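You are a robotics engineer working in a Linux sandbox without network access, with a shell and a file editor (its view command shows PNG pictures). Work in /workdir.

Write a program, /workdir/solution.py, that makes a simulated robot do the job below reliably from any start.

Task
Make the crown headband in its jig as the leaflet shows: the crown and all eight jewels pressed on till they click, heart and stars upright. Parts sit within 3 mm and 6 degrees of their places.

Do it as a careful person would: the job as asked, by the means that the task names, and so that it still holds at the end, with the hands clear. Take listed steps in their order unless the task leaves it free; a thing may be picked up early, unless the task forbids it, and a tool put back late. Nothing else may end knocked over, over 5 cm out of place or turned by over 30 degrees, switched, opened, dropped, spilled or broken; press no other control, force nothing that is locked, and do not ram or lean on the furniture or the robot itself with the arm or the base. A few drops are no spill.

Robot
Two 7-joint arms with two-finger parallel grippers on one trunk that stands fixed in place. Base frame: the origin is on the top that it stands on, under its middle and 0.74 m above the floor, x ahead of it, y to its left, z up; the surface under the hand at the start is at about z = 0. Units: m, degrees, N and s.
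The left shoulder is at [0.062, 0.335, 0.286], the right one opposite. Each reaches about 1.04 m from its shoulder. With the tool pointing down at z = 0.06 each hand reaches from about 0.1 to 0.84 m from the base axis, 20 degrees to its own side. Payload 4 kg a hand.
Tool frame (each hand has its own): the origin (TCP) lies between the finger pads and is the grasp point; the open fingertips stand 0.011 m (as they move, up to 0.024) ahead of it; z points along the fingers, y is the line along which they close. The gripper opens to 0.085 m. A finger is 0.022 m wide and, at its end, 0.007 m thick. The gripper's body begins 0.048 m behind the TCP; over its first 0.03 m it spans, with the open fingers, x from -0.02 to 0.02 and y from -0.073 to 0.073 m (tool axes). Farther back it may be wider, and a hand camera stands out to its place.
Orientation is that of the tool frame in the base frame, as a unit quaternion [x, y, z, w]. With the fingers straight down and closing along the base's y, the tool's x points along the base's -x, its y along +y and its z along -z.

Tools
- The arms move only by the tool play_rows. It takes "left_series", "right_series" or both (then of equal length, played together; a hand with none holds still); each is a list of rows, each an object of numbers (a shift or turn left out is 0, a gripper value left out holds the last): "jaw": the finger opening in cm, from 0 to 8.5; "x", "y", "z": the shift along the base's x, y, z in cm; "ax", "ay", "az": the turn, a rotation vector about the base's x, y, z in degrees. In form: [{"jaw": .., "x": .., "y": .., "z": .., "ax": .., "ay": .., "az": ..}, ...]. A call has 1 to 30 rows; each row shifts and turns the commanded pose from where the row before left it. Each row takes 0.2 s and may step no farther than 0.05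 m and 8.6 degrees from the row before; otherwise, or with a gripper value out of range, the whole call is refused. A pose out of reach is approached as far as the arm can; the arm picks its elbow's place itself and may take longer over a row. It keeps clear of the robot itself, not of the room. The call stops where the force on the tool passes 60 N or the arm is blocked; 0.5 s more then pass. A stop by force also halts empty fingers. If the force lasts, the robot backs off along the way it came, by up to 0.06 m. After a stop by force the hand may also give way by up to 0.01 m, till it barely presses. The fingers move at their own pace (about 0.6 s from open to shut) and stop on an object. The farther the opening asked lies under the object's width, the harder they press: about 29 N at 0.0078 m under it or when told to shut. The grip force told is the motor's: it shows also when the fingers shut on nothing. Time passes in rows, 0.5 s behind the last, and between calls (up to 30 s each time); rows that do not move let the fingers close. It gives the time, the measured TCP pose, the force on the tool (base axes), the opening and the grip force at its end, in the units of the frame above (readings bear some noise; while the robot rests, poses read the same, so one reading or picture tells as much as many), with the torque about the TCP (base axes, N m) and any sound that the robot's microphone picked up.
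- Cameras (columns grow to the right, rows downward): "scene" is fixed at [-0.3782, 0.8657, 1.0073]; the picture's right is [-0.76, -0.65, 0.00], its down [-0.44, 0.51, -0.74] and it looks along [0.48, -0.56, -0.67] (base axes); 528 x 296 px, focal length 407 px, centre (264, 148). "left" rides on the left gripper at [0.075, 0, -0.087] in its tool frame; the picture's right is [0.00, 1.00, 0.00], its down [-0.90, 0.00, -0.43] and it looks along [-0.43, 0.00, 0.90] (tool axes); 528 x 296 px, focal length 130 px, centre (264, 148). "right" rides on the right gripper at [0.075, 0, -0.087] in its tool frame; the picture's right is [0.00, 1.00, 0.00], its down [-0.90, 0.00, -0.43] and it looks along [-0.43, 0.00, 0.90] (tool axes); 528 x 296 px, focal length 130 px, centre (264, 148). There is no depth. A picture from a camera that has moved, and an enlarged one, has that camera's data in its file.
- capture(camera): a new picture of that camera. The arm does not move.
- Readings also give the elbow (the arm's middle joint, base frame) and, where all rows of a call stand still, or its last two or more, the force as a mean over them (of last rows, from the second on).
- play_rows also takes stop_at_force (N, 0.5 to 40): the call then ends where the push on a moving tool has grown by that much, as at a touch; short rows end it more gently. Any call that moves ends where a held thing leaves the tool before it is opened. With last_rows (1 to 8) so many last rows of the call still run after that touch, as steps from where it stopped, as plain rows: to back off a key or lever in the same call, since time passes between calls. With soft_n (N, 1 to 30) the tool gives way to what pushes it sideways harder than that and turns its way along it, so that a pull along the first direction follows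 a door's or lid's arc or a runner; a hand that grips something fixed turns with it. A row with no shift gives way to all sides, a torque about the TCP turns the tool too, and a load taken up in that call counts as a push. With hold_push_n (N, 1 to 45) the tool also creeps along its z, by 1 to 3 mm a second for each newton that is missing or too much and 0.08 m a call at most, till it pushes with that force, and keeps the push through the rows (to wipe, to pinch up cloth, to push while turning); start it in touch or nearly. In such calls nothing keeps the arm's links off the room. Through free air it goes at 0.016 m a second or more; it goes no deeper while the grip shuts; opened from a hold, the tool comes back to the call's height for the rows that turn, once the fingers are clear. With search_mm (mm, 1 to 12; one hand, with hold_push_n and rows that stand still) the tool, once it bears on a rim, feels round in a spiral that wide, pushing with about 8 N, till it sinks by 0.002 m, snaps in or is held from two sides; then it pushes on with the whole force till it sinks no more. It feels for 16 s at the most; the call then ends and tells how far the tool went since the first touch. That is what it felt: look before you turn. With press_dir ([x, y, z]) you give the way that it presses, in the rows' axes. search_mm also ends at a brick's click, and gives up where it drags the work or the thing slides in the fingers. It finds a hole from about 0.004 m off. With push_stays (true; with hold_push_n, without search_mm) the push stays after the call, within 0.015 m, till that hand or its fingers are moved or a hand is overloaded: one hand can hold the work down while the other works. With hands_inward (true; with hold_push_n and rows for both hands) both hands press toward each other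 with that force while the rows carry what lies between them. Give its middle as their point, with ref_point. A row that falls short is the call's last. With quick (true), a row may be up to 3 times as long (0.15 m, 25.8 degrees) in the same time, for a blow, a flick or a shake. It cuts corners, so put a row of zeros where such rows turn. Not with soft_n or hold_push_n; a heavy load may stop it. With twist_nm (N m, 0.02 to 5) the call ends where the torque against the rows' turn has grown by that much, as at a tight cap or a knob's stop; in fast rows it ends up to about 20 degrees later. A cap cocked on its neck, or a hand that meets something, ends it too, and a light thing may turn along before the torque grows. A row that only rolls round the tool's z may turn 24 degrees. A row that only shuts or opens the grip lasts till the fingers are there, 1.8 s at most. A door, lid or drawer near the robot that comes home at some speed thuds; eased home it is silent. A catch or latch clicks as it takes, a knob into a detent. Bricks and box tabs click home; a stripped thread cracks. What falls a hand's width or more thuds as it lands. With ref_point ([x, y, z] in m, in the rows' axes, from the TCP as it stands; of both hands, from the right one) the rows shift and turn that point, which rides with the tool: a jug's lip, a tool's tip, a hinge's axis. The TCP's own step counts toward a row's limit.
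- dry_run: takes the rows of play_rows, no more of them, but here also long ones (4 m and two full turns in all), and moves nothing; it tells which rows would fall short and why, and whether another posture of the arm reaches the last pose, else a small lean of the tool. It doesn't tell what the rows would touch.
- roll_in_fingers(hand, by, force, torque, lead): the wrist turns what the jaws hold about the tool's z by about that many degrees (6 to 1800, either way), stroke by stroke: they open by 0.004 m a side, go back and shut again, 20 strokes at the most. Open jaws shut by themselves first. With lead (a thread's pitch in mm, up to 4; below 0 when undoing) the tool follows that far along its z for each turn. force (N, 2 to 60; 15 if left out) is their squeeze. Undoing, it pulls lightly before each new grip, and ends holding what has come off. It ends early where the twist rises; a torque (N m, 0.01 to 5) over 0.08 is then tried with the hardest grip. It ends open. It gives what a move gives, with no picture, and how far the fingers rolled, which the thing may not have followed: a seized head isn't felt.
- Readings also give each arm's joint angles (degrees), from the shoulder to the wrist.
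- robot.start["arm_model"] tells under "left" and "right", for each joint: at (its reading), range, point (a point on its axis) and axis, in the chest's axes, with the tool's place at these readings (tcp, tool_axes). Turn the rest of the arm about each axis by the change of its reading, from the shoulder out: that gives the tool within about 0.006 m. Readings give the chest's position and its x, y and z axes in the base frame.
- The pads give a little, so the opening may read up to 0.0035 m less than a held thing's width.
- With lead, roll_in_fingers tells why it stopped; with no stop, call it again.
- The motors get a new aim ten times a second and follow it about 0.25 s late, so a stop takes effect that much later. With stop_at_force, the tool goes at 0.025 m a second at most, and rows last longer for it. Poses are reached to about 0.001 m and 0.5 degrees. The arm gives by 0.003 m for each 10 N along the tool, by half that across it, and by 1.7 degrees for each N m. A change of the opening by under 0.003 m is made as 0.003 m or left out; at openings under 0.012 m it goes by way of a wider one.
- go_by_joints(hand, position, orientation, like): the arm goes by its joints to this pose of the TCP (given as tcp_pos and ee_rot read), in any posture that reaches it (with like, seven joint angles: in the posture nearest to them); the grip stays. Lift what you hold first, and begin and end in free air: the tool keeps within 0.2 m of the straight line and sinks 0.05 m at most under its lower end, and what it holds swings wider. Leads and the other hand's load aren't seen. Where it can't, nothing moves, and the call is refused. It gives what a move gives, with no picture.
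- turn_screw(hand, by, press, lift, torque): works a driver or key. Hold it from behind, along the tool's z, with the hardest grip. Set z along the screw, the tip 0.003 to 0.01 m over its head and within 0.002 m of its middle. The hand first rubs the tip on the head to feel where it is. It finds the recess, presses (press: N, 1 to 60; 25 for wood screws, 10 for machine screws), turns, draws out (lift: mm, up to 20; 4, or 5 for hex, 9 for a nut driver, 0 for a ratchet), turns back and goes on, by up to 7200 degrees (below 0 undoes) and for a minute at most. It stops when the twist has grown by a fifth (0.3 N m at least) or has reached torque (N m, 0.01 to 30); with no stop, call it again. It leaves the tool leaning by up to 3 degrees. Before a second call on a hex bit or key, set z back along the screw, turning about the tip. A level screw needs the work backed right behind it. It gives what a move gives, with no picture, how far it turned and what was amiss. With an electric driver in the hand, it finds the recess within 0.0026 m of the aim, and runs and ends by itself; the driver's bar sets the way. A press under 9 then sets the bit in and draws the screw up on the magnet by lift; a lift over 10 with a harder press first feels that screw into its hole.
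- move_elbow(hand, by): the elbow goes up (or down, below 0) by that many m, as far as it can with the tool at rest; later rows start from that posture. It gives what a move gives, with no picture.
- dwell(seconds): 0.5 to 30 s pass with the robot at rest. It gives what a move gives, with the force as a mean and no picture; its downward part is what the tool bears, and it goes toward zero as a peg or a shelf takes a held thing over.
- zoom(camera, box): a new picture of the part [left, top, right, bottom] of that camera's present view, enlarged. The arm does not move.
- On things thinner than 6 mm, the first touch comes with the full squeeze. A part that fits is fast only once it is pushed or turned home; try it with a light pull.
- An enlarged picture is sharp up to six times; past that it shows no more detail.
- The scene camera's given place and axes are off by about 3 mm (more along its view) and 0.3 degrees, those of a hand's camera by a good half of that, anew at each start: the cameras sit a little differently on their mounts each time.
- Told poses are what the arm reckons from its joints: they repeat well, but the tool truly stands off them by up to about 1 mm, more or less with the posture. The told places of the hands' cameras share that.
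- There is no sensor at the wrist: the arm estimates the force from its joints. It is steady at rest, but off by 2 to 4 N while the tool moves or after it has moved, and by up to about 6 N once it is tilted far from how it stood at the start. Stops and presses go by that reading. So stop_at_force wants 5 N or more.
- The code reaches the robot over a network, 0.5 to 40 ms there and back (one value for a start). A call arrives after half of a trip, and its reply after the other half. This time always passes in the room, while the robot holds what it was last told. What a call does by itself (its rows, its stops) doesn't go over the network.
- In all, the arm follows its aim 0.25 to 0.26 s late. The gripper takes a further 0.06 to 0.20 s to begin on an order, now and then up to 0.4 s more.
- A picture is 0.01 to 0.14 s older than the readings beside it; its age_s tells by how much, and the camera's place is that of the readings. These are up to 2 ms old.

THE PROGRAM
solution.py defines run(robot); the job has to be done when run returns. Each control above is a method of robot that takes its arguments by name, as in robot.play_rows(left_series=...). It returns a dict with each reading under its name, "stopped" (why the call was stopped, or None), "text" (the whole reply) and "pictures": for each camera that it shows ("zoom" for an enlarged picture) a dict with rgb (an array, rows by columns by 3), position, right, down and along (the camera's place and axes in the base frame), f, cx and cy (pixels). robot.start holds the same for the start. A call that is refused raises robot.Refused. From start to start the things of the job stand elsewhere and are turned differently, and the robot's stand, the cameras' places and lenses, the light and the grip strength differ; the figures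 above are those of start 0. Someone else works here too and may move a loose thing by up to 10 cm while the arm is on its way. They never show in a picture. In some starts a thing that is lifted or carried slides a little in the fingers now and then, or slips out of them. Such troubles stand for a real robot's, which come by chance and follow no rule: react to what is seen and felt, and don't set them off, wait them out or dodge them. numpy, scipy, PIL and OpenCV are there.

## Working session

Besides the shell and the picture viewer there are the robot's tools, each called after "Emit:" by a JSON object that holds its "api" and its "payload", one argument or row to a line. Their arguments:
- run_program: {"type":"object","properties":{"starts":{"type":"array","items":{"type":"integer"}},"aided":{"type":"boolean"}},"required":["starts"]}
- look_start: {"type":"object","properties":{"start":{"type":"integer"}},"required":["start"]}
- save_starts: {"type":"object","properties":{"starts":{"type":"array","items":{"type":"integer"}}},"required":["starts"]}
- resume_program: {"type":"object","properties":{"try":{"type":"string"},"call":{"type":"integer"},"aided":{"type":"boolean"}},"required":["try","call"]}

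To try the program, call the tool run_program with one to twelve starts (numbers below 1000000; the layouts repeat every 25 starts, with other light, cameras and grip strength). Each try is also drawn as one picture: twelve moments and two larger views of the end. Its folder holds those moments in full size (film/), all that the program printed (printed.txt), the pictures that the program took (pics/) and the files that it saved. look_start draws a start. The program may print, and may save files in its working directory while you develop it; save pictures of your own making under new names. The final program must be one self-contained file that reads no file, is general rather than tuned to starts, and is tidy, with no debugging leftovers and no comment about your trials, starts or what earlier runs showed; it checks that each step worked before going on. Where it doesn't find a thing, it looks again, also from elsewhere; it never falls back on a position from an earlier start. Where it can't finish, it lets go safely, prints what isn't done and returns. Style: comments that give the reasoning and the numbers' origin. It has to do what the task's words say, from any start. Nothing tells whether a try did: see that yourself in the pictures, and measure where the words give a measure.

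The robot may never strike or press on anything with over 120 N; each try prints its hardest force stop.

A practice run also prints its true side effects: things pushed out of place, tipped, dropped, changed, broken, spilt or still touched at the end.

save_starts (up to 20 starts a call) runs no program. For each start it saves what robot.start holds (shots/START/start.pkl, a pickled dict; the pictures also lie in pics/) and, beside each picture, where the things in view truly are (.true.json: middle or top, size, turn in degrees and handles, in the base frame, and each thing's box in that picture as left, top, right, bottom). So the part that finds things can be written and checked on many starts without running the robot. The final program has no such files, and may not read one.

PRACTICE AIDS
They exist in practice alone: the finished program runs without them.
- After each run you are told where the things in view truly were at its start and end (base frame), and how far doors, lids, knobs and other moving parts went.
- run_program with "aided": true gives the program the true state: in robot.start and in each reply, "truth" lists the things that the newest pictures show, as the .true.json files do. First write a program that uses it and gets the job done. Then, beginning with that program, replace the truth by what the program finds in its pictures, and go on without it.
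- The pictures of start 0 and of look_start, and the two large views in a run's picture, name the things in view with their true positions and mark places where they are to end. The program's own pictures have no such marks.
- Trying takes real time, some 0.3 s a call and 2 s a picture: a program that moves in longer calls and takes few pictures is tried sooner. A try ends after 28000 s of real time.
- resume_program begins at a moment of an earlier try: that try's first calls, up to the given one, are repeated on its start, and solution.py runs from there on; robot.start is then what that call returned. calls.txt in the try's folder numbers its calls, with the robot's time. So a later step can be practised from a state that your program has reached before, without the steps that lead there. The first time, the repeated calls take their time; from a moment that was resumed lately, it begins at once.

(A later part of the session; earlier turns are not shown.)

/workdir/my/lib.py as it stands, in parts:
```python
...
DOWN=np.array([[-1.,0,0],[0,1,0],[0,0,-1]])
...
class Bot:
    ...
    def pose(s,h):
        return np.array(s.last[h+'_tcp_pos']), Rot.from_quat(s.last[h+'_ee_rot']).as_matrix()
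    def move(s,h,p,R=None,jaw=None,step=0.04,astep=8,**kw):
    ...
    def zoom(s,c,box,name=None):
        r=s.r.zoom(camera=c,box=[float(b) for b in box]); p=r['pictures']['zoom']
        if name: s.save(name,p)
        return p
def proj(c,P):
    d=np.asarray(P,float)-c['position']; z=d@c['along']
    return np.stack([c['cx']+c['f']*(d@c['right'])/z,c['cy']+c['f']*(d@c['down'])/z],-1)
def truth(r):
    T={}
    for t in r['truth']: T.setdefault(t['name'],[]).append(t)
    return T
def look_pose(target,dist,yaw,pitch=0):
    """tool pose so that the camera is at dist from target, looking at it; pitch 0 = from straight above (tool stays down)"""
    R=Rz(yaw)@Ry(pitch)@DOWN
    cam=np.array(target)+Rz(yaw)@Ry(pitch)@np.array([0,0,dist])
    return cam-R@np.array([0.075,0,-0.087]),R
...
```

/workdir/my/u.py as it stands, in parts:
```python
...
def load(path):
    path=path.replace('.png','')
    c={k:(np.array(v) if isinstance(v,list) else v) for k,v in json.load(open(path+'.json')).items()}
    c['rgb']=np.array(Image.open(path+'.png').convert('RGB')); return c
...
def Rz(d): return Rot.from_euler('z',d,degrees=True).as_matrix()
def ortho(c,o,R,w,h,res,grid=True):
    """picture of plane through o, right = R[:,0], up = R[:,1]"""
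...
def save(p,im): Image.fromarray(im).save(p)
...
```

```bash
cd /workdir/my; python3 -c "
from u import *
import pickle,glob
d='../runs/004_start9/pics/'
R=Rz(-40)@Rot.from_euler('x',60,degrees=True).as_matrix(); ctr=np.array([0.356,-0.063,0])+Rz(-40)@np.array([0,-0.0965,0])
a=ortho(load(d+'007_zoom'),ctr+R@np.array([0.14,0.08,0]),R,0.14,0.14,0.00025,False)
b=ortho(load(d+'006_zoom'),ctr+R@np.array([0.0,0.08,0]),R,0.14,0.14,0.00025,False)
ims=[]
import json
for s in [0,1,2,3,4,7,10,12,15,17,20,24]:
    st=pickle.load(open(f'../shots/{s}/start.pkl','rb')); c=st['pictures']['scene']
    t=[t for t in json.load(open(f'../shots/{s}/pics/000_scene.true.json'))['things'] if t['name']=='leaflet'][0]
    R=Rz(t['yaw'])@Rot.from_euler('x',60,degrees=True).as_matrix(); ctr=np.array(t['centre'][:2]+[0])+Rz(t['yaw'])@np.array([0,-0.0965,0])
    ims.append(ortho(c,ctr+R@np.array([0.0,0.07,0]),R,0.14,0.14,0.00075,False))
M=np.vstack([np.hstack(ims[:6]),np.hstack(ims[6:])])
T=np.hstack([a,b])
save('a.png',np.vstack([T[:,:M.shape[1]],M]))
"
cat > kin.py <<'E'
import numpy as np,pickle
from scipy.spatial.transform import Rotation as Rot
def fk(m,q):
    R=np.eye(3); t=np.zeros(3); pts=[];axs=[]
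    for a,p,d in zip(np.array(m['axis']),np.array(m['point']),np.radians(np.array(q)-m['at'])):
        pts.append(R@p+t); axs.append(R@a)
        Q=Rot.from_rotvec(a/np.linalg.norm(a)*d).as_matrix()
        t=t+R@(p-Q@p); R=R@Q
    return R@np.array(m['tcp'])+t, R@np.array(m['tool_axes']).T, np.array(pts),np.array(axs)
if __name__=='__main__':
    st=pickle.load(open('../shots/9/start.pkl','rb'))
    for h in('left','right'):
        m=st['arm_model'][h]
        p,R,pts,axs=fk(m,[0]*7); print(np.round(pts,4),np.round(axs,3),p,R.round(3))
    print(fk(st['arm_model']['right'],[8.1, -1.1, 5.5, 142.9, 0.0, 38.4, -137.6])[:2])
E
python3 kin.py
```

```text
[[ 0.06    0.33   -0.1283]
 [ 0.06    0.3354  0.    ]
 [ 0.06    0.3417  0.2104]
 [ 0.06    0.3353  0.4208]
 [ 0.0599  0.329   0.6292]
 [ 0.0599  0.3288  0.7351]
 [ 0.0599  0.3286  0.9025]] [[ 0.  0. -1.]
 [-0.  1.  0.]
 [-0.  0.  1.]
 [-0.  1.  0.]
 [-0. -0.  1.]
 [-0.  1.  0.]
 [-0. -0.  1.]] [0.05985895 0.32862897 1.04459049] [[-1.  0. -0.]
 [-0. -1. -0.]
 [-0. -0.  1.]]
[[ 0.06   -0.33   -0.1283]
 [ 0.06   -0.3353 -0.    ]
 [ 0.06   -0.3417  0.2104]
 [ 0.0599 -0.3354  0.4208]
 [ 0.0599 -0.3291  0.6293]
 [ 0.06   -0.3288  0.7352]
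 [ 0.0599 -0.3287  0.9026]] [[ 0.  0.  1.]
 [ 0.  1.  0.]
 [-0.  0. -1.]
 [ 0.  1. -0.]
 [-0. -0. -1.]
 [-0.  1.  0.]
 [-0.  0. -1.]] [ 0.05989341 -0.32871276  1.04465585] [[-1.  0.  0.]
 [-0. -1. -0.]
 [ 0. -0.  1.]]
(array([ 0.24600256, -0.32001181, -0.13587094]), array([[-0.70723514, -0.7069711 , -0.00377651],
       [-0.70697908,  0.70723607,  0.00160832],
       [ 0.00153654,  0.00380791, -0.99999275]]))
```

View /workdir/my/a.png

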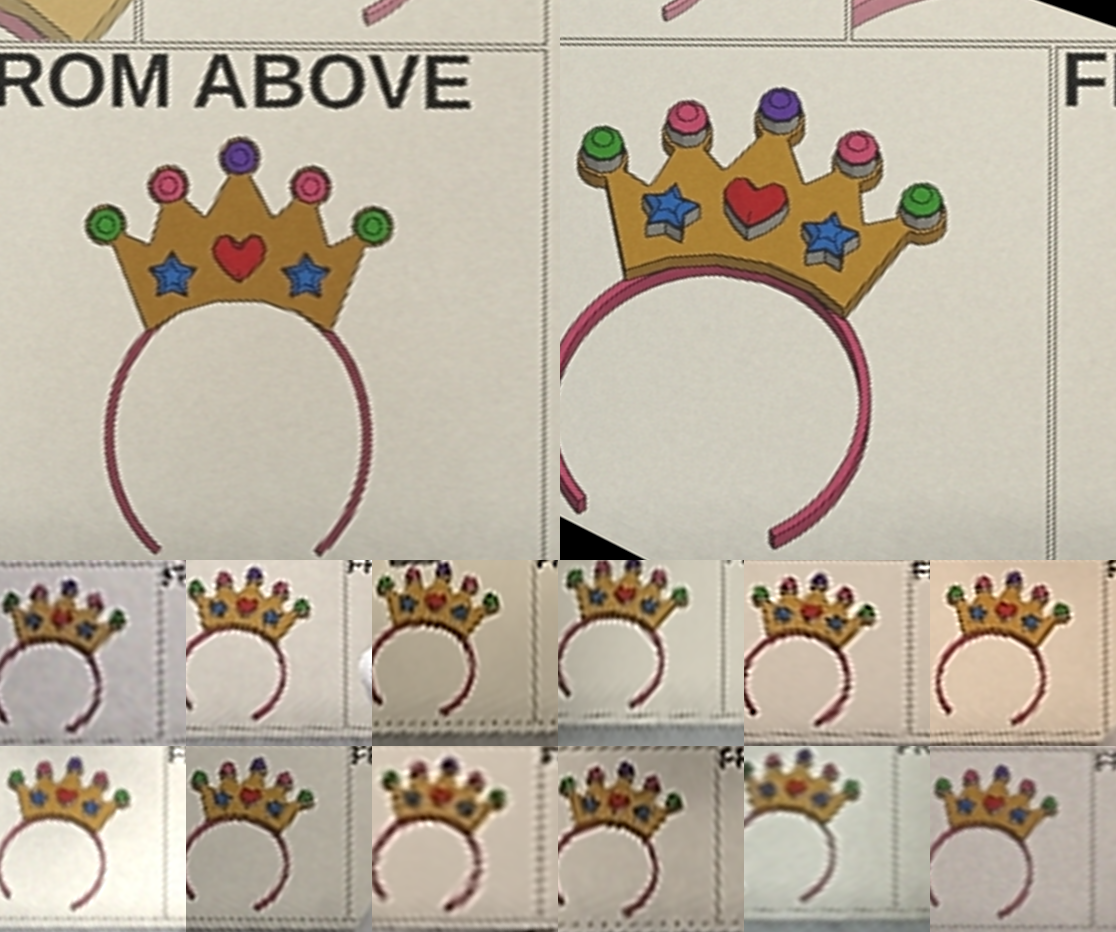

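```bash
cd /workdir/my; python3 -c "
from u import *
import pickle
ims=[]
for s in range(12):
    st=pickle.load(open(f'../shots/{s}/start.pkl','rb'))
    for h in ('left','right'):
        c=st['pictures'][h]; R=Rot.from_quat(st[h+'_ee_rot']).as_matrix(); p=np.array(st[h+'_tcp_pos'])
        print(s,h,np.round(R.T@(c['position']-p)*1000,1),np.round(R.T@c['along'],4),np.round(R.T@c['right'],4),st[h+'_width'])
        if s<6: ims.append(cv2.resize(np.hstack([c['rgb'][160:210,180:225],c['rgb'][160:210,303:348]]),None,fx=4,fy=4,interpolation=cv2.INTER_NEAREST))
for i in ims: i[::40]=(0,255,255); i[:,::40]=(0,255,255)
save('a.png',np.vstack([np.hstack(ims[k:k+4]) for k in (0,4,8)]))
"
```

```text
0 left [ 76.5   0.3 -86.9] [-0.4303  0.0013  0.9026] [ 1.3e-03  1.0e+00 -7.0e-04] 0.0853
0 right [ 74.8  -0.1 -87. ] [-0.4309  0.0024  0.9025] [ 0.0011  1.     -0.0022] 0.0853
1 left [ 73.2   0.  -86.8] [-4.294e-01  2.000e-04  9.031e-01] [ 2.e-04  1.e+00 -1.e-04] 0.0851
1 right [ 75.6  -0.3 -87.1] [-4.285e-01  5.000e-04  9.036e-01] [ 6.e-04  1.e+00 -3.e-04] 0.0851
2 left [ 73.8  -0.9 -86.9] [-0.4294  0.0013  0.9031] [ 2.3e-03  1.0e+00 -3.0e-04] 0.0851
2 right [ 75.8   0.2 -87.1] [-4.296e-01  7.000e-04  9.030e-01] [ 1.e-03  1.e+00 -4.e-04] 0.0851
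3 left [ 73.7  -1.2 -86.8] [-4.296e-01 -3.000e-04  9.030e-01] [-1.1e-03  1.0e+00 -2.0e-04] 0.0851
3 right [ 76.    0.  -86.9] [-4.297e-01  7.000e-04  9.030e-01] [-4.e-04  1.e+00 -1.e-03] 0.0851
4 left [ 74.   -0.7 -87.1] [-4.308e-01  4.000e-04  9.024e-01] [-7.e-04  1.e+00 -8.e-04] 0.0853
4 right [ 75.7  -0.4 -87. ] [-0.4301  0.0013  0.9028] [ 9.e-04  1.e+00 -1.e-03] 0.0853
5 left [ 76.2  -0.7 -86.8] [-4.310e-01 -2.000e-04  9.023e-01] [-5.e-04  1.e+00 -0.e+00] 0.0853
5 right [ 74.9   0.6 -86.7] [-0.4298 -0.0012  0.903 ] [-5.0e-04  1.0e+00  1.1e-03] 0.0853
6 left [ 73.3   0.4 -87.2] [-4.299e-01  1.000e-04  9.029e-01] [1.3e-03 1.0e+00 4.0e-04] 0.0851
6 right [ 75.5  -0.4 -86.7] [-4.300e-01  9.000e-04  9.028e-01] [ 6.e-04  1.e+00 -7.e-04] 0.0851
7 left [ 76.5   0.5 -86.9] [-4.294e-01 -4.000e-04  9.031e-01] [4.e-04 1.e+00 6.e-04] 0.0852
7 right [ 74.3  -0.3 -87.1] [-4.296e-01  7.000e-04  9.030e-01] [ 0.e+00  1.e+00 -7.e-04] 0.0852
8 left [ 76.    1.3 -86.9] [-4.298e-01  1.000e-04  9.029e-01] [-1.6e-03  1.0e+00 -8.0e-04] 0.0853
8 right [ 74.7  -0.4 -87.2] [-4.312e-01 -3.000e-04  9.022e-01] [-5.e-04  1.e+00  1.e-04] 0.0853
9 left [ 76.9   0.3 -86.9] [-0.4297  0.      0.903 ] [-7.e-04  1.e+00 -3.e-04] 0.0853
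9 right [ 74.3  -0.1 -86.8] [-4.288e-01  2.000e-04  9.033e-01] [ 0.e+00  1.e+00 -1.e-04] 0.0853
10 left [ 75.9  -1.  -87.1] [-0.4287  0.0015  0.9035] [-2.0e-04  1.0e+00 -1.7e-03] 0.0853
10 right [ 74.7   0.7 -86.9] [-4.294e-01 -1.000e-04  9.032e-01] [-9.e-04  1.e+00 -3.e-04] 0.0853
11 left [ 75.   -1.5 -86.9] [-4.299e-01 -6.000e-04  9.029e-01] [-0.0011  1.      0.    ] 0.0853
11 right [ 75.3   0.7 -87.1] [-4.305e-01 -5.000e-04  9.025e-01] [-1.5e-03  1.0e+00 -2.0e-04] 0.0853
```

View /workdir/my/a.png

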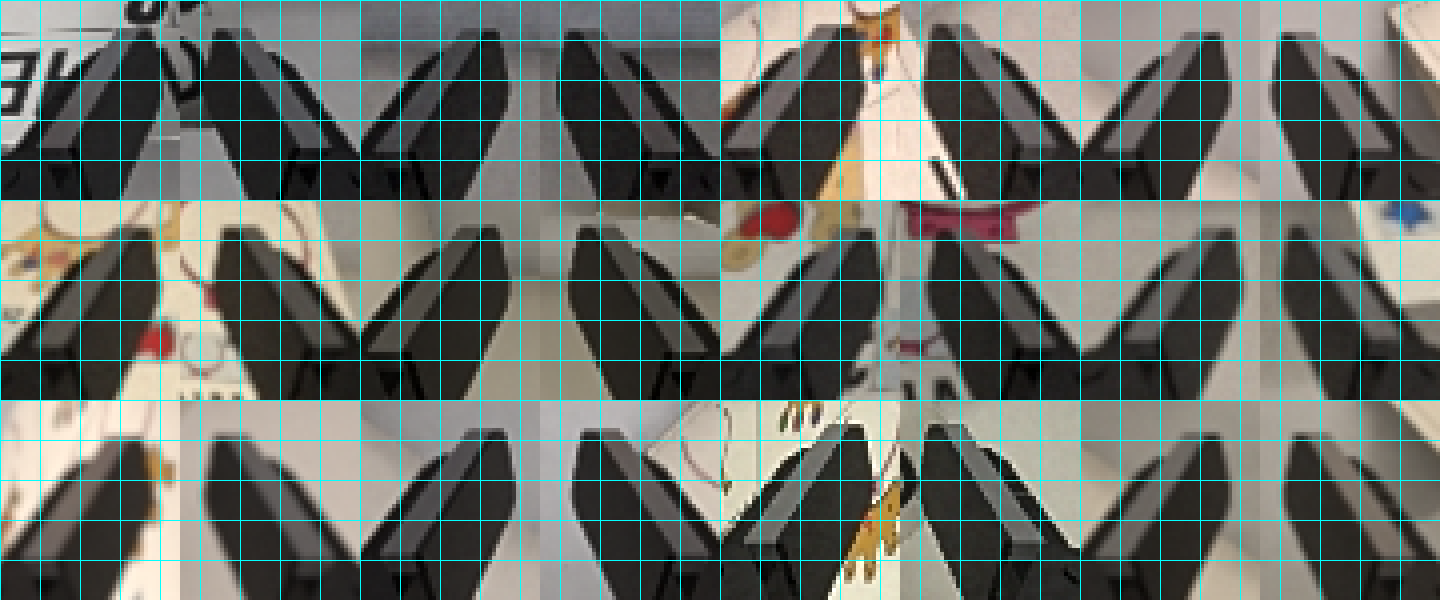

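```bash
cd /workdir; cat > my/e3.py <<'E'
def run(robot):
    b=Bot(robot)
    T=truth(robot.start)
    cr=np.array(T['gold crown'][0]['centre'])
    def shot(h,P,k,name):
        p,R=b.pose(h); R2=R
        c=dict(position=p+R@np.array([.075,0,-.087]),right=R[:,1],down=R@np.array([-.903,0,-.43]),along=R@np.array([-.43,0,.903]),f=130,cx=264,cy=148)
        u,v=proj(c,P); w,hh=528/k,296/k
        u=np.clip(u,w/2,528-w/2); v=np.clip(v,hh/2,296-hh/2)
        r=robot.zoom(camera=h,box=[u-w/2,v-hh/2,u+w/2,v+hh/2]); b.last=r
        r={k:v for k,v in r.items() if k!='truth'}
        pickle.dump(r,open(name+'.pkl','wb'))
        p,R=b.pose(h); z=r['pictures']['zoom']
        print(name,'told cam - nominal (base mm)',np.round((z['position']-p-R@np.array([.075,0,-.087]))*1000,2))
    b.move('right',[0.45,-0.58,0.26])
    p,R=b.pose('right')
    for tgt in ([0.268,-0.254,0.05],[0.28,-0.254,0.05],[0.29,-0.254,0.05],[0.233,-0.218,0.05]):
        d=(np.array(tgt)-p)*100
        r=robot.dry_run(right_series=[dict(x=d[0],y=d[1],z=d[2],az=45.)]); print(tgt,{k:v for k,v in r.items() if k not in('truth','pictures')} if tgt[0]<0.25 else r['text'])
    n=0
    for (yaw,dist,dx,pitch) in [(0,0.17,0,0),(-40,0.17,0,0),(-80,0.17,0.0,0),(-80,0.14,0.06,0),(0,0.14,0.06,0),(60,0.14,0.06,0),(60,0.2,0.0,0),(120,0.15,0.04,0),(120,0.24,0.0,0),(70,0.16,0.04,-15),(20,0.16,0.0,15)]:
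        p,R=look_pose(cr,dist,yaw,pitch); p=p-Rz(yaw)@np.array([dx,0,0])
        b.move('left',p,R); shot('left',cr,dist*15,f'crown{n}'); n+=1
    b.move('left',[0.3,0.1,0.15],DOWN)
    for j in (0.085,0.05,0.02,0.0):
        b.last=robot.play_rows(left_series=[dict(jaw=j*100)]+[{}]*4); print(j,b.last['left_width'])
        p,R=b.pose('left')
        if j>0.03:
            for s in(-1,1): shot('left',p+R@np.array([0,s*j/2,0.0]),5,f'fing{int(j*1000)}_{s}')
        else: shot('left',p+R@np.array([0,0,0.008]),5,f'fing{int(j*1000)}_0')
    b.move('left',[0.25,-0.15,0.15],DOWN,jaw=0.085)
    jg=np.array([0.2875,-0.2785,0.02]); n=0
    for (yaw,dist,dx,pitch) in [(45,0.14,0.0,0),(45,0.14,0.06,0),(-45,0.14,0.04,0),(135,0.14,0.04,0),(200,0.14,0.0,0),(200,0.2,0.0,0)]:
        p,R=look_pose(jg,dist,yaw,pitch); p=p-Rz(yaw)@np.array([dx,0,0])
        b.move('left',p,R); shot('left',jg,5,f'tab{n}'); n+=1
    n=0
    b.move('left',[0.25,-0.15,0.2])
    b.move('left',[0.3,0.1,0.2],Rz(90)@DOWN)
E
cat my/lib.py my/e3.py > solution.py
```

```text
(no output)
```

Emit:
{"api": "run_program", "payload": {
  "starts": [1],
  "aided": true
}}

```text
start 1: the program crashed; ended at 3 s after 7 calls; force stops 0; side effects: none; picture: runs/006_start1/film.png
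truly, at the start (base frame, m): gold crown middle [0.161, -0.157, 0.008], turned 65.0 degrees; red heart jewel middle [0.414, -0.499, 0.01], turned -49.0 degrees; blue star jewel middle [0.449, -0.435, 0.01], turned -60.0 degrees; blue star jewel middle [0.382, -0.56, 0.01], turned -94.0 degrees; green round jewel middle [0.352, -0.464, 0.01], turned -74.0 degrees; pink round jewel middle [0.428, -0.546, 0.01], turned -65.0 degrees; purple round jewel middle [0.462, -0.484, 0.01], turned -74.0 degrees; pink round jewel middle [0.366, -0.512, 0.01], turned -54.0 degrees; green round jewel middle [0.476, -0.532, 0.01], turned -74.0 degrees; leaflet middle [0.544, -0.16, 0.133], turned -57.0 degrees; jewel tray middle [0.414, -0.498, 0.005], turned -74.0 degrees; pink headband middle [0.246, -0.32, 0.016], turned -45.0 degrees
truly, at the end (base frame, m): gold crown middle [0.161, -0.157, 0.008], turned 65.0 degrees; red heart jewel middle [0.414, -0.499, 0.01], turned -49.0 degrees; blue star jewel middle [0.449, -0.435, 0.01], turned -60.0 degrees; blue star jewel middle [0.382, -0.56, 0.01], turned -94.0 degrees; green round jewel middle [0.352, -0.464, 0.01], turned -74.0 degrees; pink round jewel middle [0.428, -0.546, 0.01], turned -65.0 degrees; purple round jewel middle [0.462, -0.484, 0.01], turned -74.0 degrees; pink round jewel middle [0.366, -0.512, 0.01], turned -54.0 degrees; green round jewel middle [0.476, -0.532, 0.01], turned -74.0 degrees; pink headband middle [0.246, -0.32, 0.016], turned -45.0 degrees; jewel tray middle [0.414, -0.498, 0.005], turned -74.0 degrees; leaflet middle [0.544, -0.16, 0.133], turned -57.0 degrees
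move right [ 0.45 -0.58  0.26] err [ 0.  -0.4 -0.2] [-0.11  0.11 -0.  ] F [1.4, 0.3, -0.8] q [-20.0, 23.5, 18.9, 86.5, -7.7, 71.2, -140.1]
[0.268, -0.254, 0.05] right hand would fall short: row 1 (row 1: joint 4, 7 at its end (1 is at the shoulder); short by 0.013 m and 1.0 degrees; another posture of the arm reaches the last pose)
[0.28, -0.254, 0.05] every row is in reach
[0.29, -0.254, 0.05] every row is in reach
[0.233, -0.218, 0.05] {'stopped': None, 'text': 'right hand would fall short: row 1 (row 1: joint 4, 7 at its end (1 is at the shoulder); short by 0.071 m and 6.0 degrees; no clear posture reaches the last pose from here; it does with the tool turned by [-15.0, 0.0, 0.0] degrees about the base axes)', 'right hand would fall short': 'row 1 (row 1: joint 4, 7 at its end (1 is at the shoulder); short by 0.071 m and 6.0 degrees; no clear posture reaches the last pose from here; it does with the tool turned by [-15.0, 0.0, 0.0] degrees about the base axes)'}
move left [ 0.236 -0.157  0.091] err [-0.8  0.3 -0.3] [0.11 0.   0.  ] F [0.3, 1.1, 1.0] q [69.3, 41.2, -1.2, 88.8, 1.1, 50.0, 109.1]
Traceback (most recent call last):
  File "solution.py", line 74, in run
    b.move('left',p,R); shot('left',cr,dist*15,f'crown{n}'); n+=1
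                        ~~~~^^^^^^^^^^^^^^^^^^^^^^^^^^^^^^^
  File "solution.py", line 64, in shot
    p,R=b.pose(h); z=r['pictures']['zoom']
        ~~~~~~^^^
  File "solution.py", line 11, in pose
    return np.array(s.last[h+'_tcp_pos']), Rot.from_quat(s.last[h+'_ee_rot']).as_matrix()
                    ~~~~~~^^^^^^^^^^^^^^
KeyError: 'left_tcp_pos'
```

```bash
cd /workdir; python3 - <<'E'
s=open('my/e3.py').read()
s=s.replace("; b.last=r\n        r={k:v for k,v in r.items() if k!='truth'}","\n        r={k:v for k,v in {**b.last,**r}.items() if k!='truth'}")
s=s.replace("in ([0.268,-0.254,0.05],[0.28,-0.254,0.05],[0.29,-0.254,0.05],[0.233,-0.218,0.05])","in ()")
open('my/e3.py','w').write(s)
E
cat my/lib.py my/e3.py > solution.py
```

```text
(no output)
```

Emit:
{"api": "run_program", "payload": {
  "starts": [1],
  "aided": true
}}

```text
start 1: the program ran to its end; ended at 45 s after 49 calls; force stops 0; side effects: none; picture: runs/007_start1/film.png
truly, at the start (base frame, m): gold crown middle [0.161, -0.157, 0.008], turned 65.0 degrees; red heart jewel middle [0.414, -0.499, 0.01], turned -49.0 degrees; blue star jewel middle [0.449, -0.435, 0.01], turned -60.0 degrees; blue star jewel middle [0.382, -0.56, 0.01], turned -94.0 degrees; green round jewel middle [0.352, -0.464, 0.01], turned -74.0 degrees; pink round jewel middle [0.428, -0.546, 0.01], turned -65.0 degrees; purple round jewel middle [0.462, -0.484, 0.01], turned -74.0 degrees; pink round jewel middle [0.366, -0.512, 0.01], turned -54.0 degrees; green round jewel middle [0.476, -0.532, 0.01], turned -74.0 degrees; leaflet middle [0.544, -0.16, 0.133], turned -57.0 degrees; jewel tray middle [0.414, -0.498, 0.005], turned -74.0 degrees; pink headband middle [0.246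, -0.32, 0.016], turned -45.0 degrees
truly, at the end (base frame, m): gold crown middle [0.161, -0.157, 0.008], turned 65.0 degrees; red heart jewel middle [0.414, -0.499, 0.01], turned -49.0 degrees; blue star jewel middle [0.449, -0.435, 0.01], turned -60.0 degrees; blue star jewel middle [0.382, -0.56, 0.01], turned -94.0 degrees; green round jewel middle [0.352, -0.464, 0.01], turned -74.0 degrees; pink round jewel middle [0.428, -0.546, 0.01], turned -65.0 degrees; purple round jewel middle [0.462, -0.484, 0.01], turned -74.0 degrees; pink round jewel middle [0.366, -0.512, 0.01], turned -54.0 degrees; green round jewel middle [0.476, -0.532, 0.01], turned -74.0 degrees; pink headband middle [0.246, -0.32, 0.016], turned -45.0 degrees; jewel tray middle [0.414, -0.498, 0.005], turned -74.0 degrees; leaflet middle [0.544, -0.16, 0.133], turned -57.0 degrees
-0.1, 0.0, -0.7] q [92.7, 46.7, 20.0, 80.2, -6.9, 68.2, 36.3]
crown9 told cam - nominal (base mm) [ 1.99  0.24 -0.21]
move left [ 0.2468 -0.1258  0.0591] err [ 0.1 -0.4  1.2] [-0.41  0.1   0.03] F [0.3, -0.3, -0.8] q [52.4, 44.1, -9.5, 93.9, -11.8, 45.6, 109.1]
crown10 told cam - nominal (base mm) [ 1.62 -0.03 -0.35]
move left [0.3  0.1  0.15] err [-0.5  0.6 -0.2] [ 0.11 -0.34  0.23] F [1.0, -0.6, 0.3] q [37.4, 16.5, -7.8, 120.9, 3.7, 42.7, 132.2]
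0.085 0.0851
fing85_-1 told cam - nominal (base mm) [ 1.72  0.45 -0.05]
fing85_1 told cam - nominal (base mm) [ 1.72  0.45 -0.05]
0.05 0.0505
fing50_-1 told cam - nominal (base mm) [ 1.72  0.45 -0.05]
fing50_1 told cam - nominal (base mm) [ 1.72  0.45 -0.05]
0.02 0.0205
fing20_0 told cam - nominal (base mm) [ 1.72  0.45 -0.05]
0.0 0.0
fing0_0 told cam - nominal (base mm) [ 1.72  0.45 -0.05]
move left [ 0.25 -0.15  0.15] err [-0.3  0.1 -0.4] [0.11 0.34 0.  ] F [-0.2, 0.4, 0.4] q [63.8, 36.8, -7.1, 85.1, 4.6, 58.6, 108.1]
move left [ 0.3405 -0.2255  0.073 ] err [-0.   0.2 -0.1] [-0.06 -0.15 -0.08] F [0.4, -0.4, -0.1] q [64.9, 54.7, 3.9, 63.1, -3.5, 62.3, 74.1]
tab0 told cam - nominal (base mm) [ 1.73  0.07 -0.22]
move left [ 0.2981 -0.2679  0.073 ] err [-0.1  0.7 -0.7] [ 0.19 -0.17 -0.08] F [1.5, 0.2, 0.2] q [69.9, 57.8, 3.9, 56.3, -3.3, 66.2, 68.7]
tab1 told cam - nominal (base mm) [ 1.56  0.05 -0.06]
move left [ 0.3122 -0.3032  0.073 ] err [ 1.  -0.6  1.4] [ 0.04  0.11 -0.13] F [0.5, 0.6, 0.0] q [63.9, 65.4, -14.3, 40.4, 13.4, 75.3, 151.6]
tab2 told cam - nominal (base mm) [ 1.35  0.31 -0.44]
move left [ 0.2628 -0.2538  0.073 ] err [ 36.9 -36.4   1. ] [ 8.0000e-02 -1.9000e-01  1.3257e+02] F [0.9, -0.8, -0.2] q [50.2, 84.2, -95.3, 46.4, 89.5, 98.0, 175.5]
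tab3 told cam - nominal (base mm) [ 1.72  0.11 -0.11]
move left [ 0.217  -0.3042  0.073 ] err [82.8 14.8  1. ] [ 4.000e-02 -2.400e-01  6.757e+01] F [1.2, -0.6, 1.1] q [50.0, 84.2, -95.2, 46.9, 89.3, 97.9, 175.2]
tab4 told cam - nominal (base mm) [ 1.87  0.11 -0.32]
move left [ 0.217  -0.3042  0.133 ] err [ 82.7  15.5 -59.1] [ 4.000e-02 -2.400e-01  6.757e+01] F [0.8, -0.3, 0.0] q [49.9, 84.2, -95.1, 47.0, 89.3, 97.9, 175.2]
tab5 told cam - nominal (base mm) [ 1.67  0.01 -0.12]
move left [ 0.25 -0.15  0.2 ] err [ 0.6 -0.5  0.5] [-0.32  0.01 -0.32] F [0.5, 0.1, 1.0] q [33.9, 69.3, -98.7, 79.7, 71.0, 101.6, 155.6]
move left [0.3 0.1 0.2] err [ -43.4 -211.2   -0.4] [-3.300e-01 -1.100e-01  1.499e+02] F [0.9, -0.6, -0.3] q [33.3, 80.7, -117.1, 87.1, 81.2, 117.4, 175.4]
```

```bash
cd /workdir; cat runs/007*/printed.txt | cut -c1-200; ls runs/007*
```

```text
move right [ 0.45 -0.58  0.26] err [ 0.  -0.4 -0.2] [-0.11  0.11 -0.  ] F [1.4, 0.3, -0.8] q [-20.0, 23.5, 18.9, 86.5, -7.7, 71.2, -140.1]
move left [ 0.236 -0.157  0.091] err [-0.8  0.1 -0.5] [0.11 0.   0.  ] F [0.4, 1.0, 0.9] q [69.4, 41.3, -1.1, 88.8, 1.0, 50.0, 109.2]
crown0 told cam - nominal (base mm) [ 1.8   0.27 -0.2 ]
move left [ 0.2185 -0.2052  0.091 ] err [ 0.9 -0.6  0.2] [0.   0.   0.12] F [0.3, -0.3, 0.5] q [67.1, 46.4, -11.4, 78.9, 10.1, 55.7, 139.2]
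crown1 told cam - nominal (base mm) [ 1.66  0.31 -0.4 ]
move left [ 0.174  -0.2309  0.091 ] err [-0.3 -0.2 -0. ] [ 0.    0.   -0.51] F [0.9, 0.3, 0.3] q [66.7, 49.7, -22.7, 75.1, 20.0, 59.1, 168.0]
crown2 told cam - nominal (base mm) [ 1.77  0.03 -0.1 ]
move left [ 0.1636 -0.1718  0.061 ] err [0.1 0.2 1.5] [-0.16 -0.01  0.23] F [0.0, 0.0, 0.6] q [62.9, 46.4, -25.6, 90.8, 24.8, 48.4, 161.6]
crown3 told cam - nominal (base mm) [ 1.94  0.25 -0.29]
move left [ 0.176 -0.157  0.061] err [-0.2 -0.3 -0.7] [-0.11  0.23  0.23] F [-0.6, 0.4, -1.2] q [73.0, 42.6, -5.3, 93.8, 4.9, 43.9, 99.3]
crown4 told cam - nominal (base mm) [1.65 0.03 0.  ]
move left [ 0.1685 -0.144   0.061 ] err [0.  1.  0.3] [-0.06  0.1  -0.25] F [0.7, 0.2, 0.3] q [84.6, 40.9, 11.9, 97.6, -11.6, 42.6, 53.2]
crown5 told cam - nominal (base mm) [ 1.64 -0.   -0.33]
move left [ 0.1985 -0.092   0.121 ] err [-0.4  0.3 -0.2] [-0.06  0.1   0.26] F [-0.2, -0.2, 1.1] q [80.3, 31.0, 12.5, 103.1, -8.9, 46.9, 56.4]
crown6 told cam - nominal (base mm) [ 1.56  0.03 -0.33]
move left [ 0.1435 -0.1267  0.071 ] err [-0.4  0.1  0.3] [ 0.3  -0.17 -0.  ] F [0.0, 0.6, 0.2] q [97.5, 39.9, 27.3, 101.7, -24.4, 44.7, 2.1]
crown7 told cam - nominal (base mm) [ 2.16 -0.1  -0.17]
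move left [ 0.1235 -0.092   0.161 ] err [ 1.  -0.1  0.6] [-0.1   0.06 -0.  ] F [0.4, -0.8, 0.4] q [104.3, 27.4, 33.0, 104.0, -18.1, 53.8, -3.5]
crown8 told cam - nominal (base mm) [1.71 0.1  0.03]
move left [ 0.1656 -0.1443  0.0979] err [ 0.4 -0.8 -0.8] [ 0.37  0.11 -0.02] F [-0.1, 0.0, -0.7] q [92.7, 46.7, 20.0, 80.2, -6.9, 68.2, 36.3]
crown9 told cam - nominal (base mm) [ 1.99  0.24 -0.21]
move left [ 0.2468 -0.1258  0.0591] err [ 0.1 -0.4  1.2] [-0.41  0.1   0.03] F [0.3, -0.3, -0.8] q [52.4, 44.1, -9.5, 93.9, -11.8, 45.6, 109.1]
crown10 told cam - nominal (base mm) [ 1.62 -0.03 -0.35]
move left [0.3  0.1  0.15] err [-0.5  0.6 -0.2] [ 0.11 -0.34  0.23] F [1.0, -0.6, 0.3] q [37.4, 16.5, -7.8, 120.9, 3.7, 42.7, 132.2]
0.085 0.0851
fing85_-1 told cam - nominal (base mm) [ 1.72  0.45 -0.05]
fing85_1 told cam - nominal (base mm) [ 1.72  0.45 -0.05]
0.05 0.0505
fing50_-1 told cam - nominal (base mm) [ 1.72  0.45 -0.05]
fing50_1 told cam - nominal (base mm) [ 1.72  0.45 -0.05]
0.02 0.0205
fing20_0 told cam - nominal (base mm) [ 1.72  0.45 -0.05]
0.0 0.0
fing0_0 told cam - nominal (base mm) [ 1.72  0.45 -0.05]
move left [ 0.25 -0.15  0.15] err [-0.3  0.1 -0.4] [0.11 0.34 0.  ] F [-0.2, 0.4, 0.4] q [63.8, 36.8, -7.1, 85.1, 4.6, 58.6, 108.1]
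move left [ 0.3405 -0.2255  0.073 ] err [-0.   0.2 -0.1] [-0.06 -0.15 -0.08] F [0.4, -0.4, -0.1] q [64.9, 54.7, 3.9, 63.1, -3.5, 62.3, 74.1]
tab0 told cam - nominal (base mm) [ 1.73  0.07 -0.22]
move left [ 0.2981 -0.2679  0.073 ] err [-0.1  0.7 -0.7] [ 0.19 -0.17 -0.08] F [1.5, 0.2, 0.2] q [69.9, 57.8, 3.9, 56.3, -3.3, 66.2, 68.7]
tab1 told cam - nominal (base mm) [ 1.56  0.05 -0.06]
move left [ 0.3122 -0.3032  0.073 ] err [ 1.  -0.6  1.4] [ 0.04  0.11 -0.13] F [0.5, 0.6, 0.0] q [63.9, 65.4, -14.3, 40.4, 13.4, 75.3, 151.6]
tab2 told cam - nominal (base mm) [ 1.35  0.31 -0.44]
move left [ 0.2628 -0.2538  0.073 ] err [ 36.9 -36.4   1. ] [ 8.0000e-02 -1.9000e-01  1.3257e+02] F [0.9, -0.8, -0.2] q [50.2, 84.2, -95.3, 46.4, 89.5, 98.0, 175.5]
tab3 told cam - nominal (base mm) [ 1.72  0.11 -0.11]
move left [ 0.217  -0.3042  0.073 ] err [82.8 14.8  1. ] [ 4.000e-02 -2.400e-01  6.757e+01] F [1.2, -0.6, 1.1] q [50.0, 84.2, -95.2, 46.9, 89.3, 97.9, 175.2]
tab4 told cam - nominal (base mm) [ 1.87  0.11 -0.32]
move left [ 0.217  -0.3042  0.133 ] err [ 82.7  15.5 -59.1] [ 4.000e-02 -2.400e-01  6.757e+01] F [0.8, -0.3, 0.0] q [49.9, 84.2, -95.1, 47.0, 89.3, 97.9, 175.2]
tab5 told cam - nominal (base mm) [ 1.67  0.01 -0.12]
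move left [ 0.25 -0.15  0.2 ] err [ 0.6 -0.5  0.5] [-0.32  0.01 -0.32] F [0.5, 0.1, 1.0] q [33.9, 69.3, -98.7, 79.7, 71.0, 101.6, 155.6]
move left [0.3 0.1 0.2] err [ -43.4 -211.2   -0.4] [-3.300e-01 -1.100e-01  1.499e+02] F [0.9, -0.6, -0.3] q [33.3, 80.7, -117.1, 87.1, 81.2, 117.4, 175.4]
calls.txt
crown0.pkl
crown1.pkl
crown10.pkl
crown2.pkl
crown3.pkl
crown4.pkl
crown5.pkl
crown6.pkl
crown7.pkl
crown8.pkl
crown9.pkl
film
film.png
fing0_0.pkl
fing20_0.pkl
fing50_-1.pkl
fing50_1.pkl
fing85_-1.pkl
fing85_1.pkl
pics
printed.txt
solution.py
tab0.pkl
tab1.pkl
tab2.pkl
tab3.pkl
tab4.pkl
tab5.pkl
```

```bash
cd /workdir/my; python3 -c "
from u import *
import pickle
d='../runs/007_start1/'
ims=[pickle.load(open(d+n+'.pkl','rb'))['pictures']['zoom']['rgb'] for n in ['fing85_-1','fing85_1','fing20_0','fing50_-1','fing50_1','fing0_0']]
ims=[(255*(i/255.)**0.6).astype(np.uint8) for i in ims]
save('a.png',np.vstack([np.hstack(ims[:3]),np.hstack(ims[3:])]))
"
```

```text
(no output)
```

View /workdir/my/a.png

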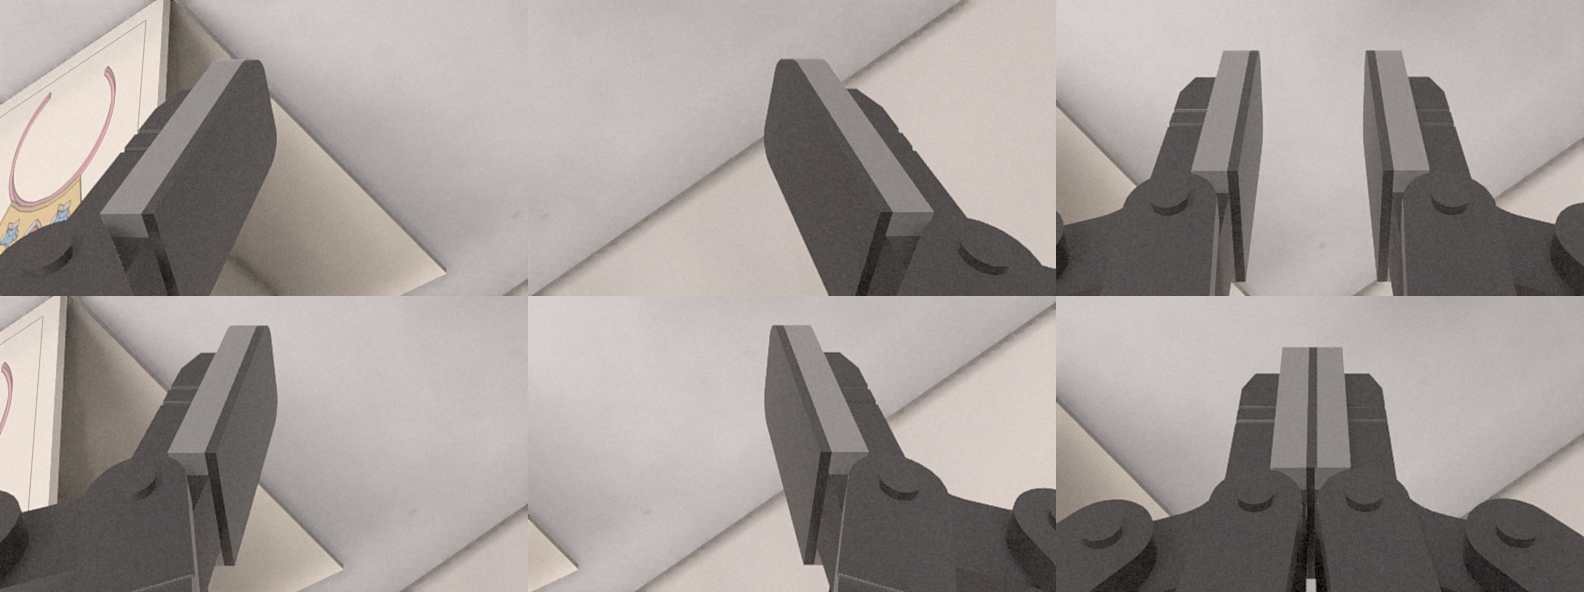

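```bash
cd /workdir/my; cat > ba.py <<'E'
from u import *
import pickle
from scipy.optimize import least_squares
from scipy import ndimage as ndi
TILT=np.arctan2(0.43,0.903)
CAMR=np.array([[0,1,0],[-np.cos(TILT),0,-np.sin(TILT)],[-np.sin(TILT),0,np.cos(TILT)]]).T   # columns right, down, along in tool
CAMP=np.array([0.075,0,-0.087])
def rv(v): return Rot.from_rotvec(v).as_matrix()
def view(r,h,key='zoom'):
    z=r['pictures'][key]; C=np.stack([z['right'],z['down'],z['along']],1)
    U,_,V=np.linalg.svd(C); R=U@V@CAMR.T
    return dict(p=np.array(r[h+'_tcp_pos']),R=R,f=z['f'],cx=z['cx'],cy=z['cy'],rgb=z['rgb'],told=z['position'],Rq=Rot.from_quat(r[h+'_ee_rot']).as_matrix())
def cam(v,m,usetold=False):
    C=v['R']@rv(m[3:6])@CAMR
    p=v['told']-v['R']@CAMP if usetold else v['p']
    return dict(position=p+v['R']@(CAMP+m[:3]),right=C[:,0],down=C[:,1],along=C[:,2],f=v['f'],cx=v['cx'],cy=v['cy'],rgb=v['rgb'])
def edges(c,P,N,T,reach,mode='gold'):
    uv=proj(c,P); t=proj(c,P+1e-4*T)-uv; t/=np.linalg.norm(t,axis=1,keepdims=True); n=np.stack([t[:,1],-t[:,0]],1)
    n*=np.sign(((proj(c,P+1e-4*N)-uv)*n).sum(1))[:,None]
    s=np.arange(-reach-2,reach+2.01,0.25)
    im=c['rgb'].astype(np.float32)
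    prof=0
    for k in(-1,0,1):
        q=(uv[:,None]+s[None,:,None]*n[:,None]+k*t[:,None]-0.5).astype(np.float32)
        prof=prof+cv2.remap(im,q[...,0],q[...,1],cv2.INTER_CUBIC,borderMode=cv2.BORDER_REPLICATE)/3
    if mode=='gold':
        g=(prof[...,0]-prof[...,2])/(prof[...,0]+prof[...,2]+20); g=-ndi.gaussian_filter1d(g,3,axis=1,order=1)*4*200
    elif mode=='pink':
        g=(prof[...,0]+prof[...,2])/2-prof[...,1]; g=-ndi.gaussian_filter1d(g,3,axis=1,order=1)*4
    else:
        g=np.linalg.norm(ndi.gaussian_filter1d(prof,3,axis=1,order=1),axis=2)*4
    g2=g[:,8:-8]; i=np.argmax(g2,1); j=np.arange(len(i)); a,b,cc=g[j,i+7],g[j,i+8],g[j,i+9]
    off=s[i+8]+0.25*0.5*(a-cc)/np.minimum(a-2*b+cc,-1e-6).clip(-1e9,-1e-6)
    ok=(i>0)&(i<g2.shape[1]-1)&(uv[:,0]>4)&(uv[:,0]<524)&(uv[:,1]>4)&(uv[:,1]<292)&(b>3)
    return uv+off[:,None]*n,n,ok,b
def crown_outline(s):
    """s: mm params"""
    y0,x1,x2,y2,x3,y3,bx2,by2,nx2,ny2,bx1,by1,nx1,ny1,by0,r=s[:16]
    half=[(x1,y0),(x2,y2),(x3,y3),(bx2,by2),(nx2,ny2),(bx1,by1),(nx1,ny1)]
    V=np.array(half+[(0,by0)]+[(-x,y) for x,y in half[::-1]])
    balls=[3,5,7,9,11]; P=[];T=[]
    for i in range(len(V)):
        a,b=V[i],V[(i+1)%len(V)]; L=np.linalg.norm(b-a); t=(b-a)/L
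        n=[9,9,20,6,9,6,8,8,6,9,6,20,9,9,9][i]
        for u in np.linspace(11 if i in balls else 2.5,L-(11 if (i+1) in balls else 2.5),n): P.append(a+t*u);T.append(t)
    for i in balls:
        d=V[i]-(V[i-1]+V[i+1])/2; d=(V[i]-V[i-1])/np.linalg.norm(V[i]-V[i-1])+(V[i]-V[i+1])/np.linalg.norm(V[i]-V[i+1]); a0=np.arctan2(d[1],d[0])
        for a in a0+np.radians(np.linspace(-125,125,20)): P.append(V[i]+r*np.array([np.cos(a),np.sin(a)]));T.append([-np.sin(a),np.cos(a)])
    P=np.c_[np.array(P)/1000,np.zeros(len(P))];T=np.c_[np.array(T),np.zeros(len(T))]
    return P,np.c_[T[:,1],-T[:,0],T[:,2]],T
if __name__=='__main__':
  for usetold in (False,True):
    d='../runs/007_start1/'
    vs=[view(pickle.load(open(d+f'crown{i}.pkl','rb')),'left') for i in range(11)]
    x=np.r_[np.zeros(6),0.161,-0.157,0.012,0,0,np.radians(65), -29,10,26,-33.5,41,-42.5,60,5.5,40.5,-3.5,32,24,15.5,10,37,9,6]
    x=np.r_[x,np.zeros(3*len(vs))]
    def model(x,v,k,side=None):
        P,N,T=crown_outline(x[12:28]); R=rv([0,0,x[11]])@rv([x[9],x[10],0]); c=cam(v,x[:6],usetold); c['position']=c['position']+x[29+3*k:32+3*k]
        P=P@R.T+x[6:9];N=N@R.T;T=T@R.T
        if side is None: side=((c['position']-P)*N).sum(1)>0
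        return c,P-side[:,None]*R[:,2]*x[28]/1000,N,T,side
    for reach in (14,8,4,3,2):
        obs=[]
        for k,v in enumerate(vs):
            c,P,N,T,side=model(x,v,k); obs.append(edges(c,P,N,T,reach)+(side,))
        def res(x):
            out=[]
            for k,(v,(uv,n,ok,b,side)) in enumerate(zip(vs,obs)):
                c,P,N,T,_=model(x,v,k,side); out.append(((proj(c,P)-uv)*n).sum(1)[ok])
            return np.r_[np.concatenate(out),x[29:]*1000*2,(x[26]-37)*10]
        r=least_squares(res,x,loss='soft_l1',f_scale=0.5,x_scale='jac',max_nfev=15); x=r.x
        print(reach,np.median(abs(r.fun)),len(r.fun))
    np.set_printoptions(suppress=True,linewidth=200)
    print('mount',(x[:3]*1000).round(2),np.degrees(x[3:6]).round(3)); print('pose',(x[6:9]*1000).round(2),np.degrees(x[9:12]).round(2)); print(x[12:29].round(2)); print((x[29:].reshape(-1,3)*1000).round(2).T)
    if not usetold: np.save('ba1.npy',x)
  for v in vs: print(Rot.from_matrix(v['R']@v['Rq'].T).as_rotvec(degrees=True).round(2))
E
time python3 ba.py
```

```text
14 0.6390499728605915 2587
8 0.5751499495993802 2584
4 0.5556433846437829 2553
3 0.5392315153836069 2529
2 0.4752013609730198 2366
mount [-1.54  1.17  0.55] [-0.061 -0.442 -0.211]
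pose [ 161.83 -157.3    13.12] [-0.96 -0.07 65.3 ]
[-29.41  11.64  26.9  -33.85  41.59 -42.92  60.36   5.78  41.03  -3.37  32.21  23.88  15.05  10.34  37.     8.97   4.24]
[[ 0.04 -0.02 -0.24 -0.   -0.1  -0.12 -0.28  0.15  0.34  0.17  0.07]
 [-0.03  0.28 -0.32 -0.6   0.06 -0.08  0.2   0.17 -0.84  0.06  0.27]
 [-0.09 -0.04  0.06 -0.67  0.08 -0.32  0.59  0.3  -0.12 -0.15  0.56]]
14 0.6742016803634632 2560
8 0.5737760574352322 2583
4 0.555866755023362 2553
3 0.5389350792466681 2528
2 0.47381229369973404 2365
mount [-1.69  1.17 -0.45] [-0.044 -0.422 -0.128]
pose [ 163.63 -157.14   13.73] [-0.96 -0.05 65.21]
[-29.5   11.66  26.97 -33.97  41.65 -43.03  60.44   5.73  41.08  -3.42  32.25  23.86  15.07  10.29  37.     8.98   4.25]
[[ 0.02  0.1  -0.22 -0.05 -0.08 -0.04 -0.18 -0.04  0.48  0.18  0.04]
 [-0.08  0.28 -0.09 -0.47  0.1  -0.15  0.23  0.2  -0.81  0.01  0.17]
 [-0.05  0.1  -0.02 -0.58 -0.07 -0.22  0.71  0.22 -0.14 -0.08  0.78]]
[-0.04  0.01  0.01]
[-0.03 -0.04 -0.03]
[-0.03  0.02  0.08]
[-0.02 -0.03  0.01]
[0.06 0.01 0.08]
[ 0.03 -0.03  0.1 ]
[ 0.06 -0.03 -0.07]
[0.03 0.07 0.01]
[-0.04  0.    0.03]
[0.01 0.09 0.07]
[0.1  0.01 0.04]
real	0m46.150s
user	0m52.018s
sys	0m0.148s
```

```bash
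cd /workdir/my; cat > v1.py <<'E'
from ba import *
x=np.load('ba1.npy'); d='../runs/007_start1/'
ims=[]
for k in (0,3,5,7):
    v=view(pickle.load(open(d+f'crown{k}.pkl','rb')),'left')
    P,N,T=crown_outline(x[12:28]); R=rv([0,0,x[11]])@rv([x[9],x[10],0]); c=cam(v,x[:6]); c['position']=c['position']+x[29+3*k:32+3*k]
    P=P@R.T+x[6:9];N=N@R.T;T=T@R.T
    side=((c['position']-P)*N).sum(1)>0; P=P-side[:,None]*R[:,2]*x[28]/1000
    uv,n,ok,b=edges(c,P,N,T,3); p=proj(c,P)
    im=cv2.resize(c['rgb'],None,fx=2,fy=2,interpolation=cv2.INTER_CUBIC)
    for a,bb,o,s in zip(p,uv,ok,side):
        cv2.circle(im,tuple((a*2-.5).round().astype(int)),1,(0,255,0) if s else (255,0,0),-1)
        if o: cv2.line(im,tuple((a*2-.5).round().astype(int)),tuple(((a+(bb-a)*8)*2-.5).round().astype(int)),(0,0,255))
    ims.append(im[:,130:-130])
save('a.png',np.vstack([np.hstack(ims[:2]),np.hstack(ims[2:])]))
E
python3 v1.py
```

```text
(no output)
```

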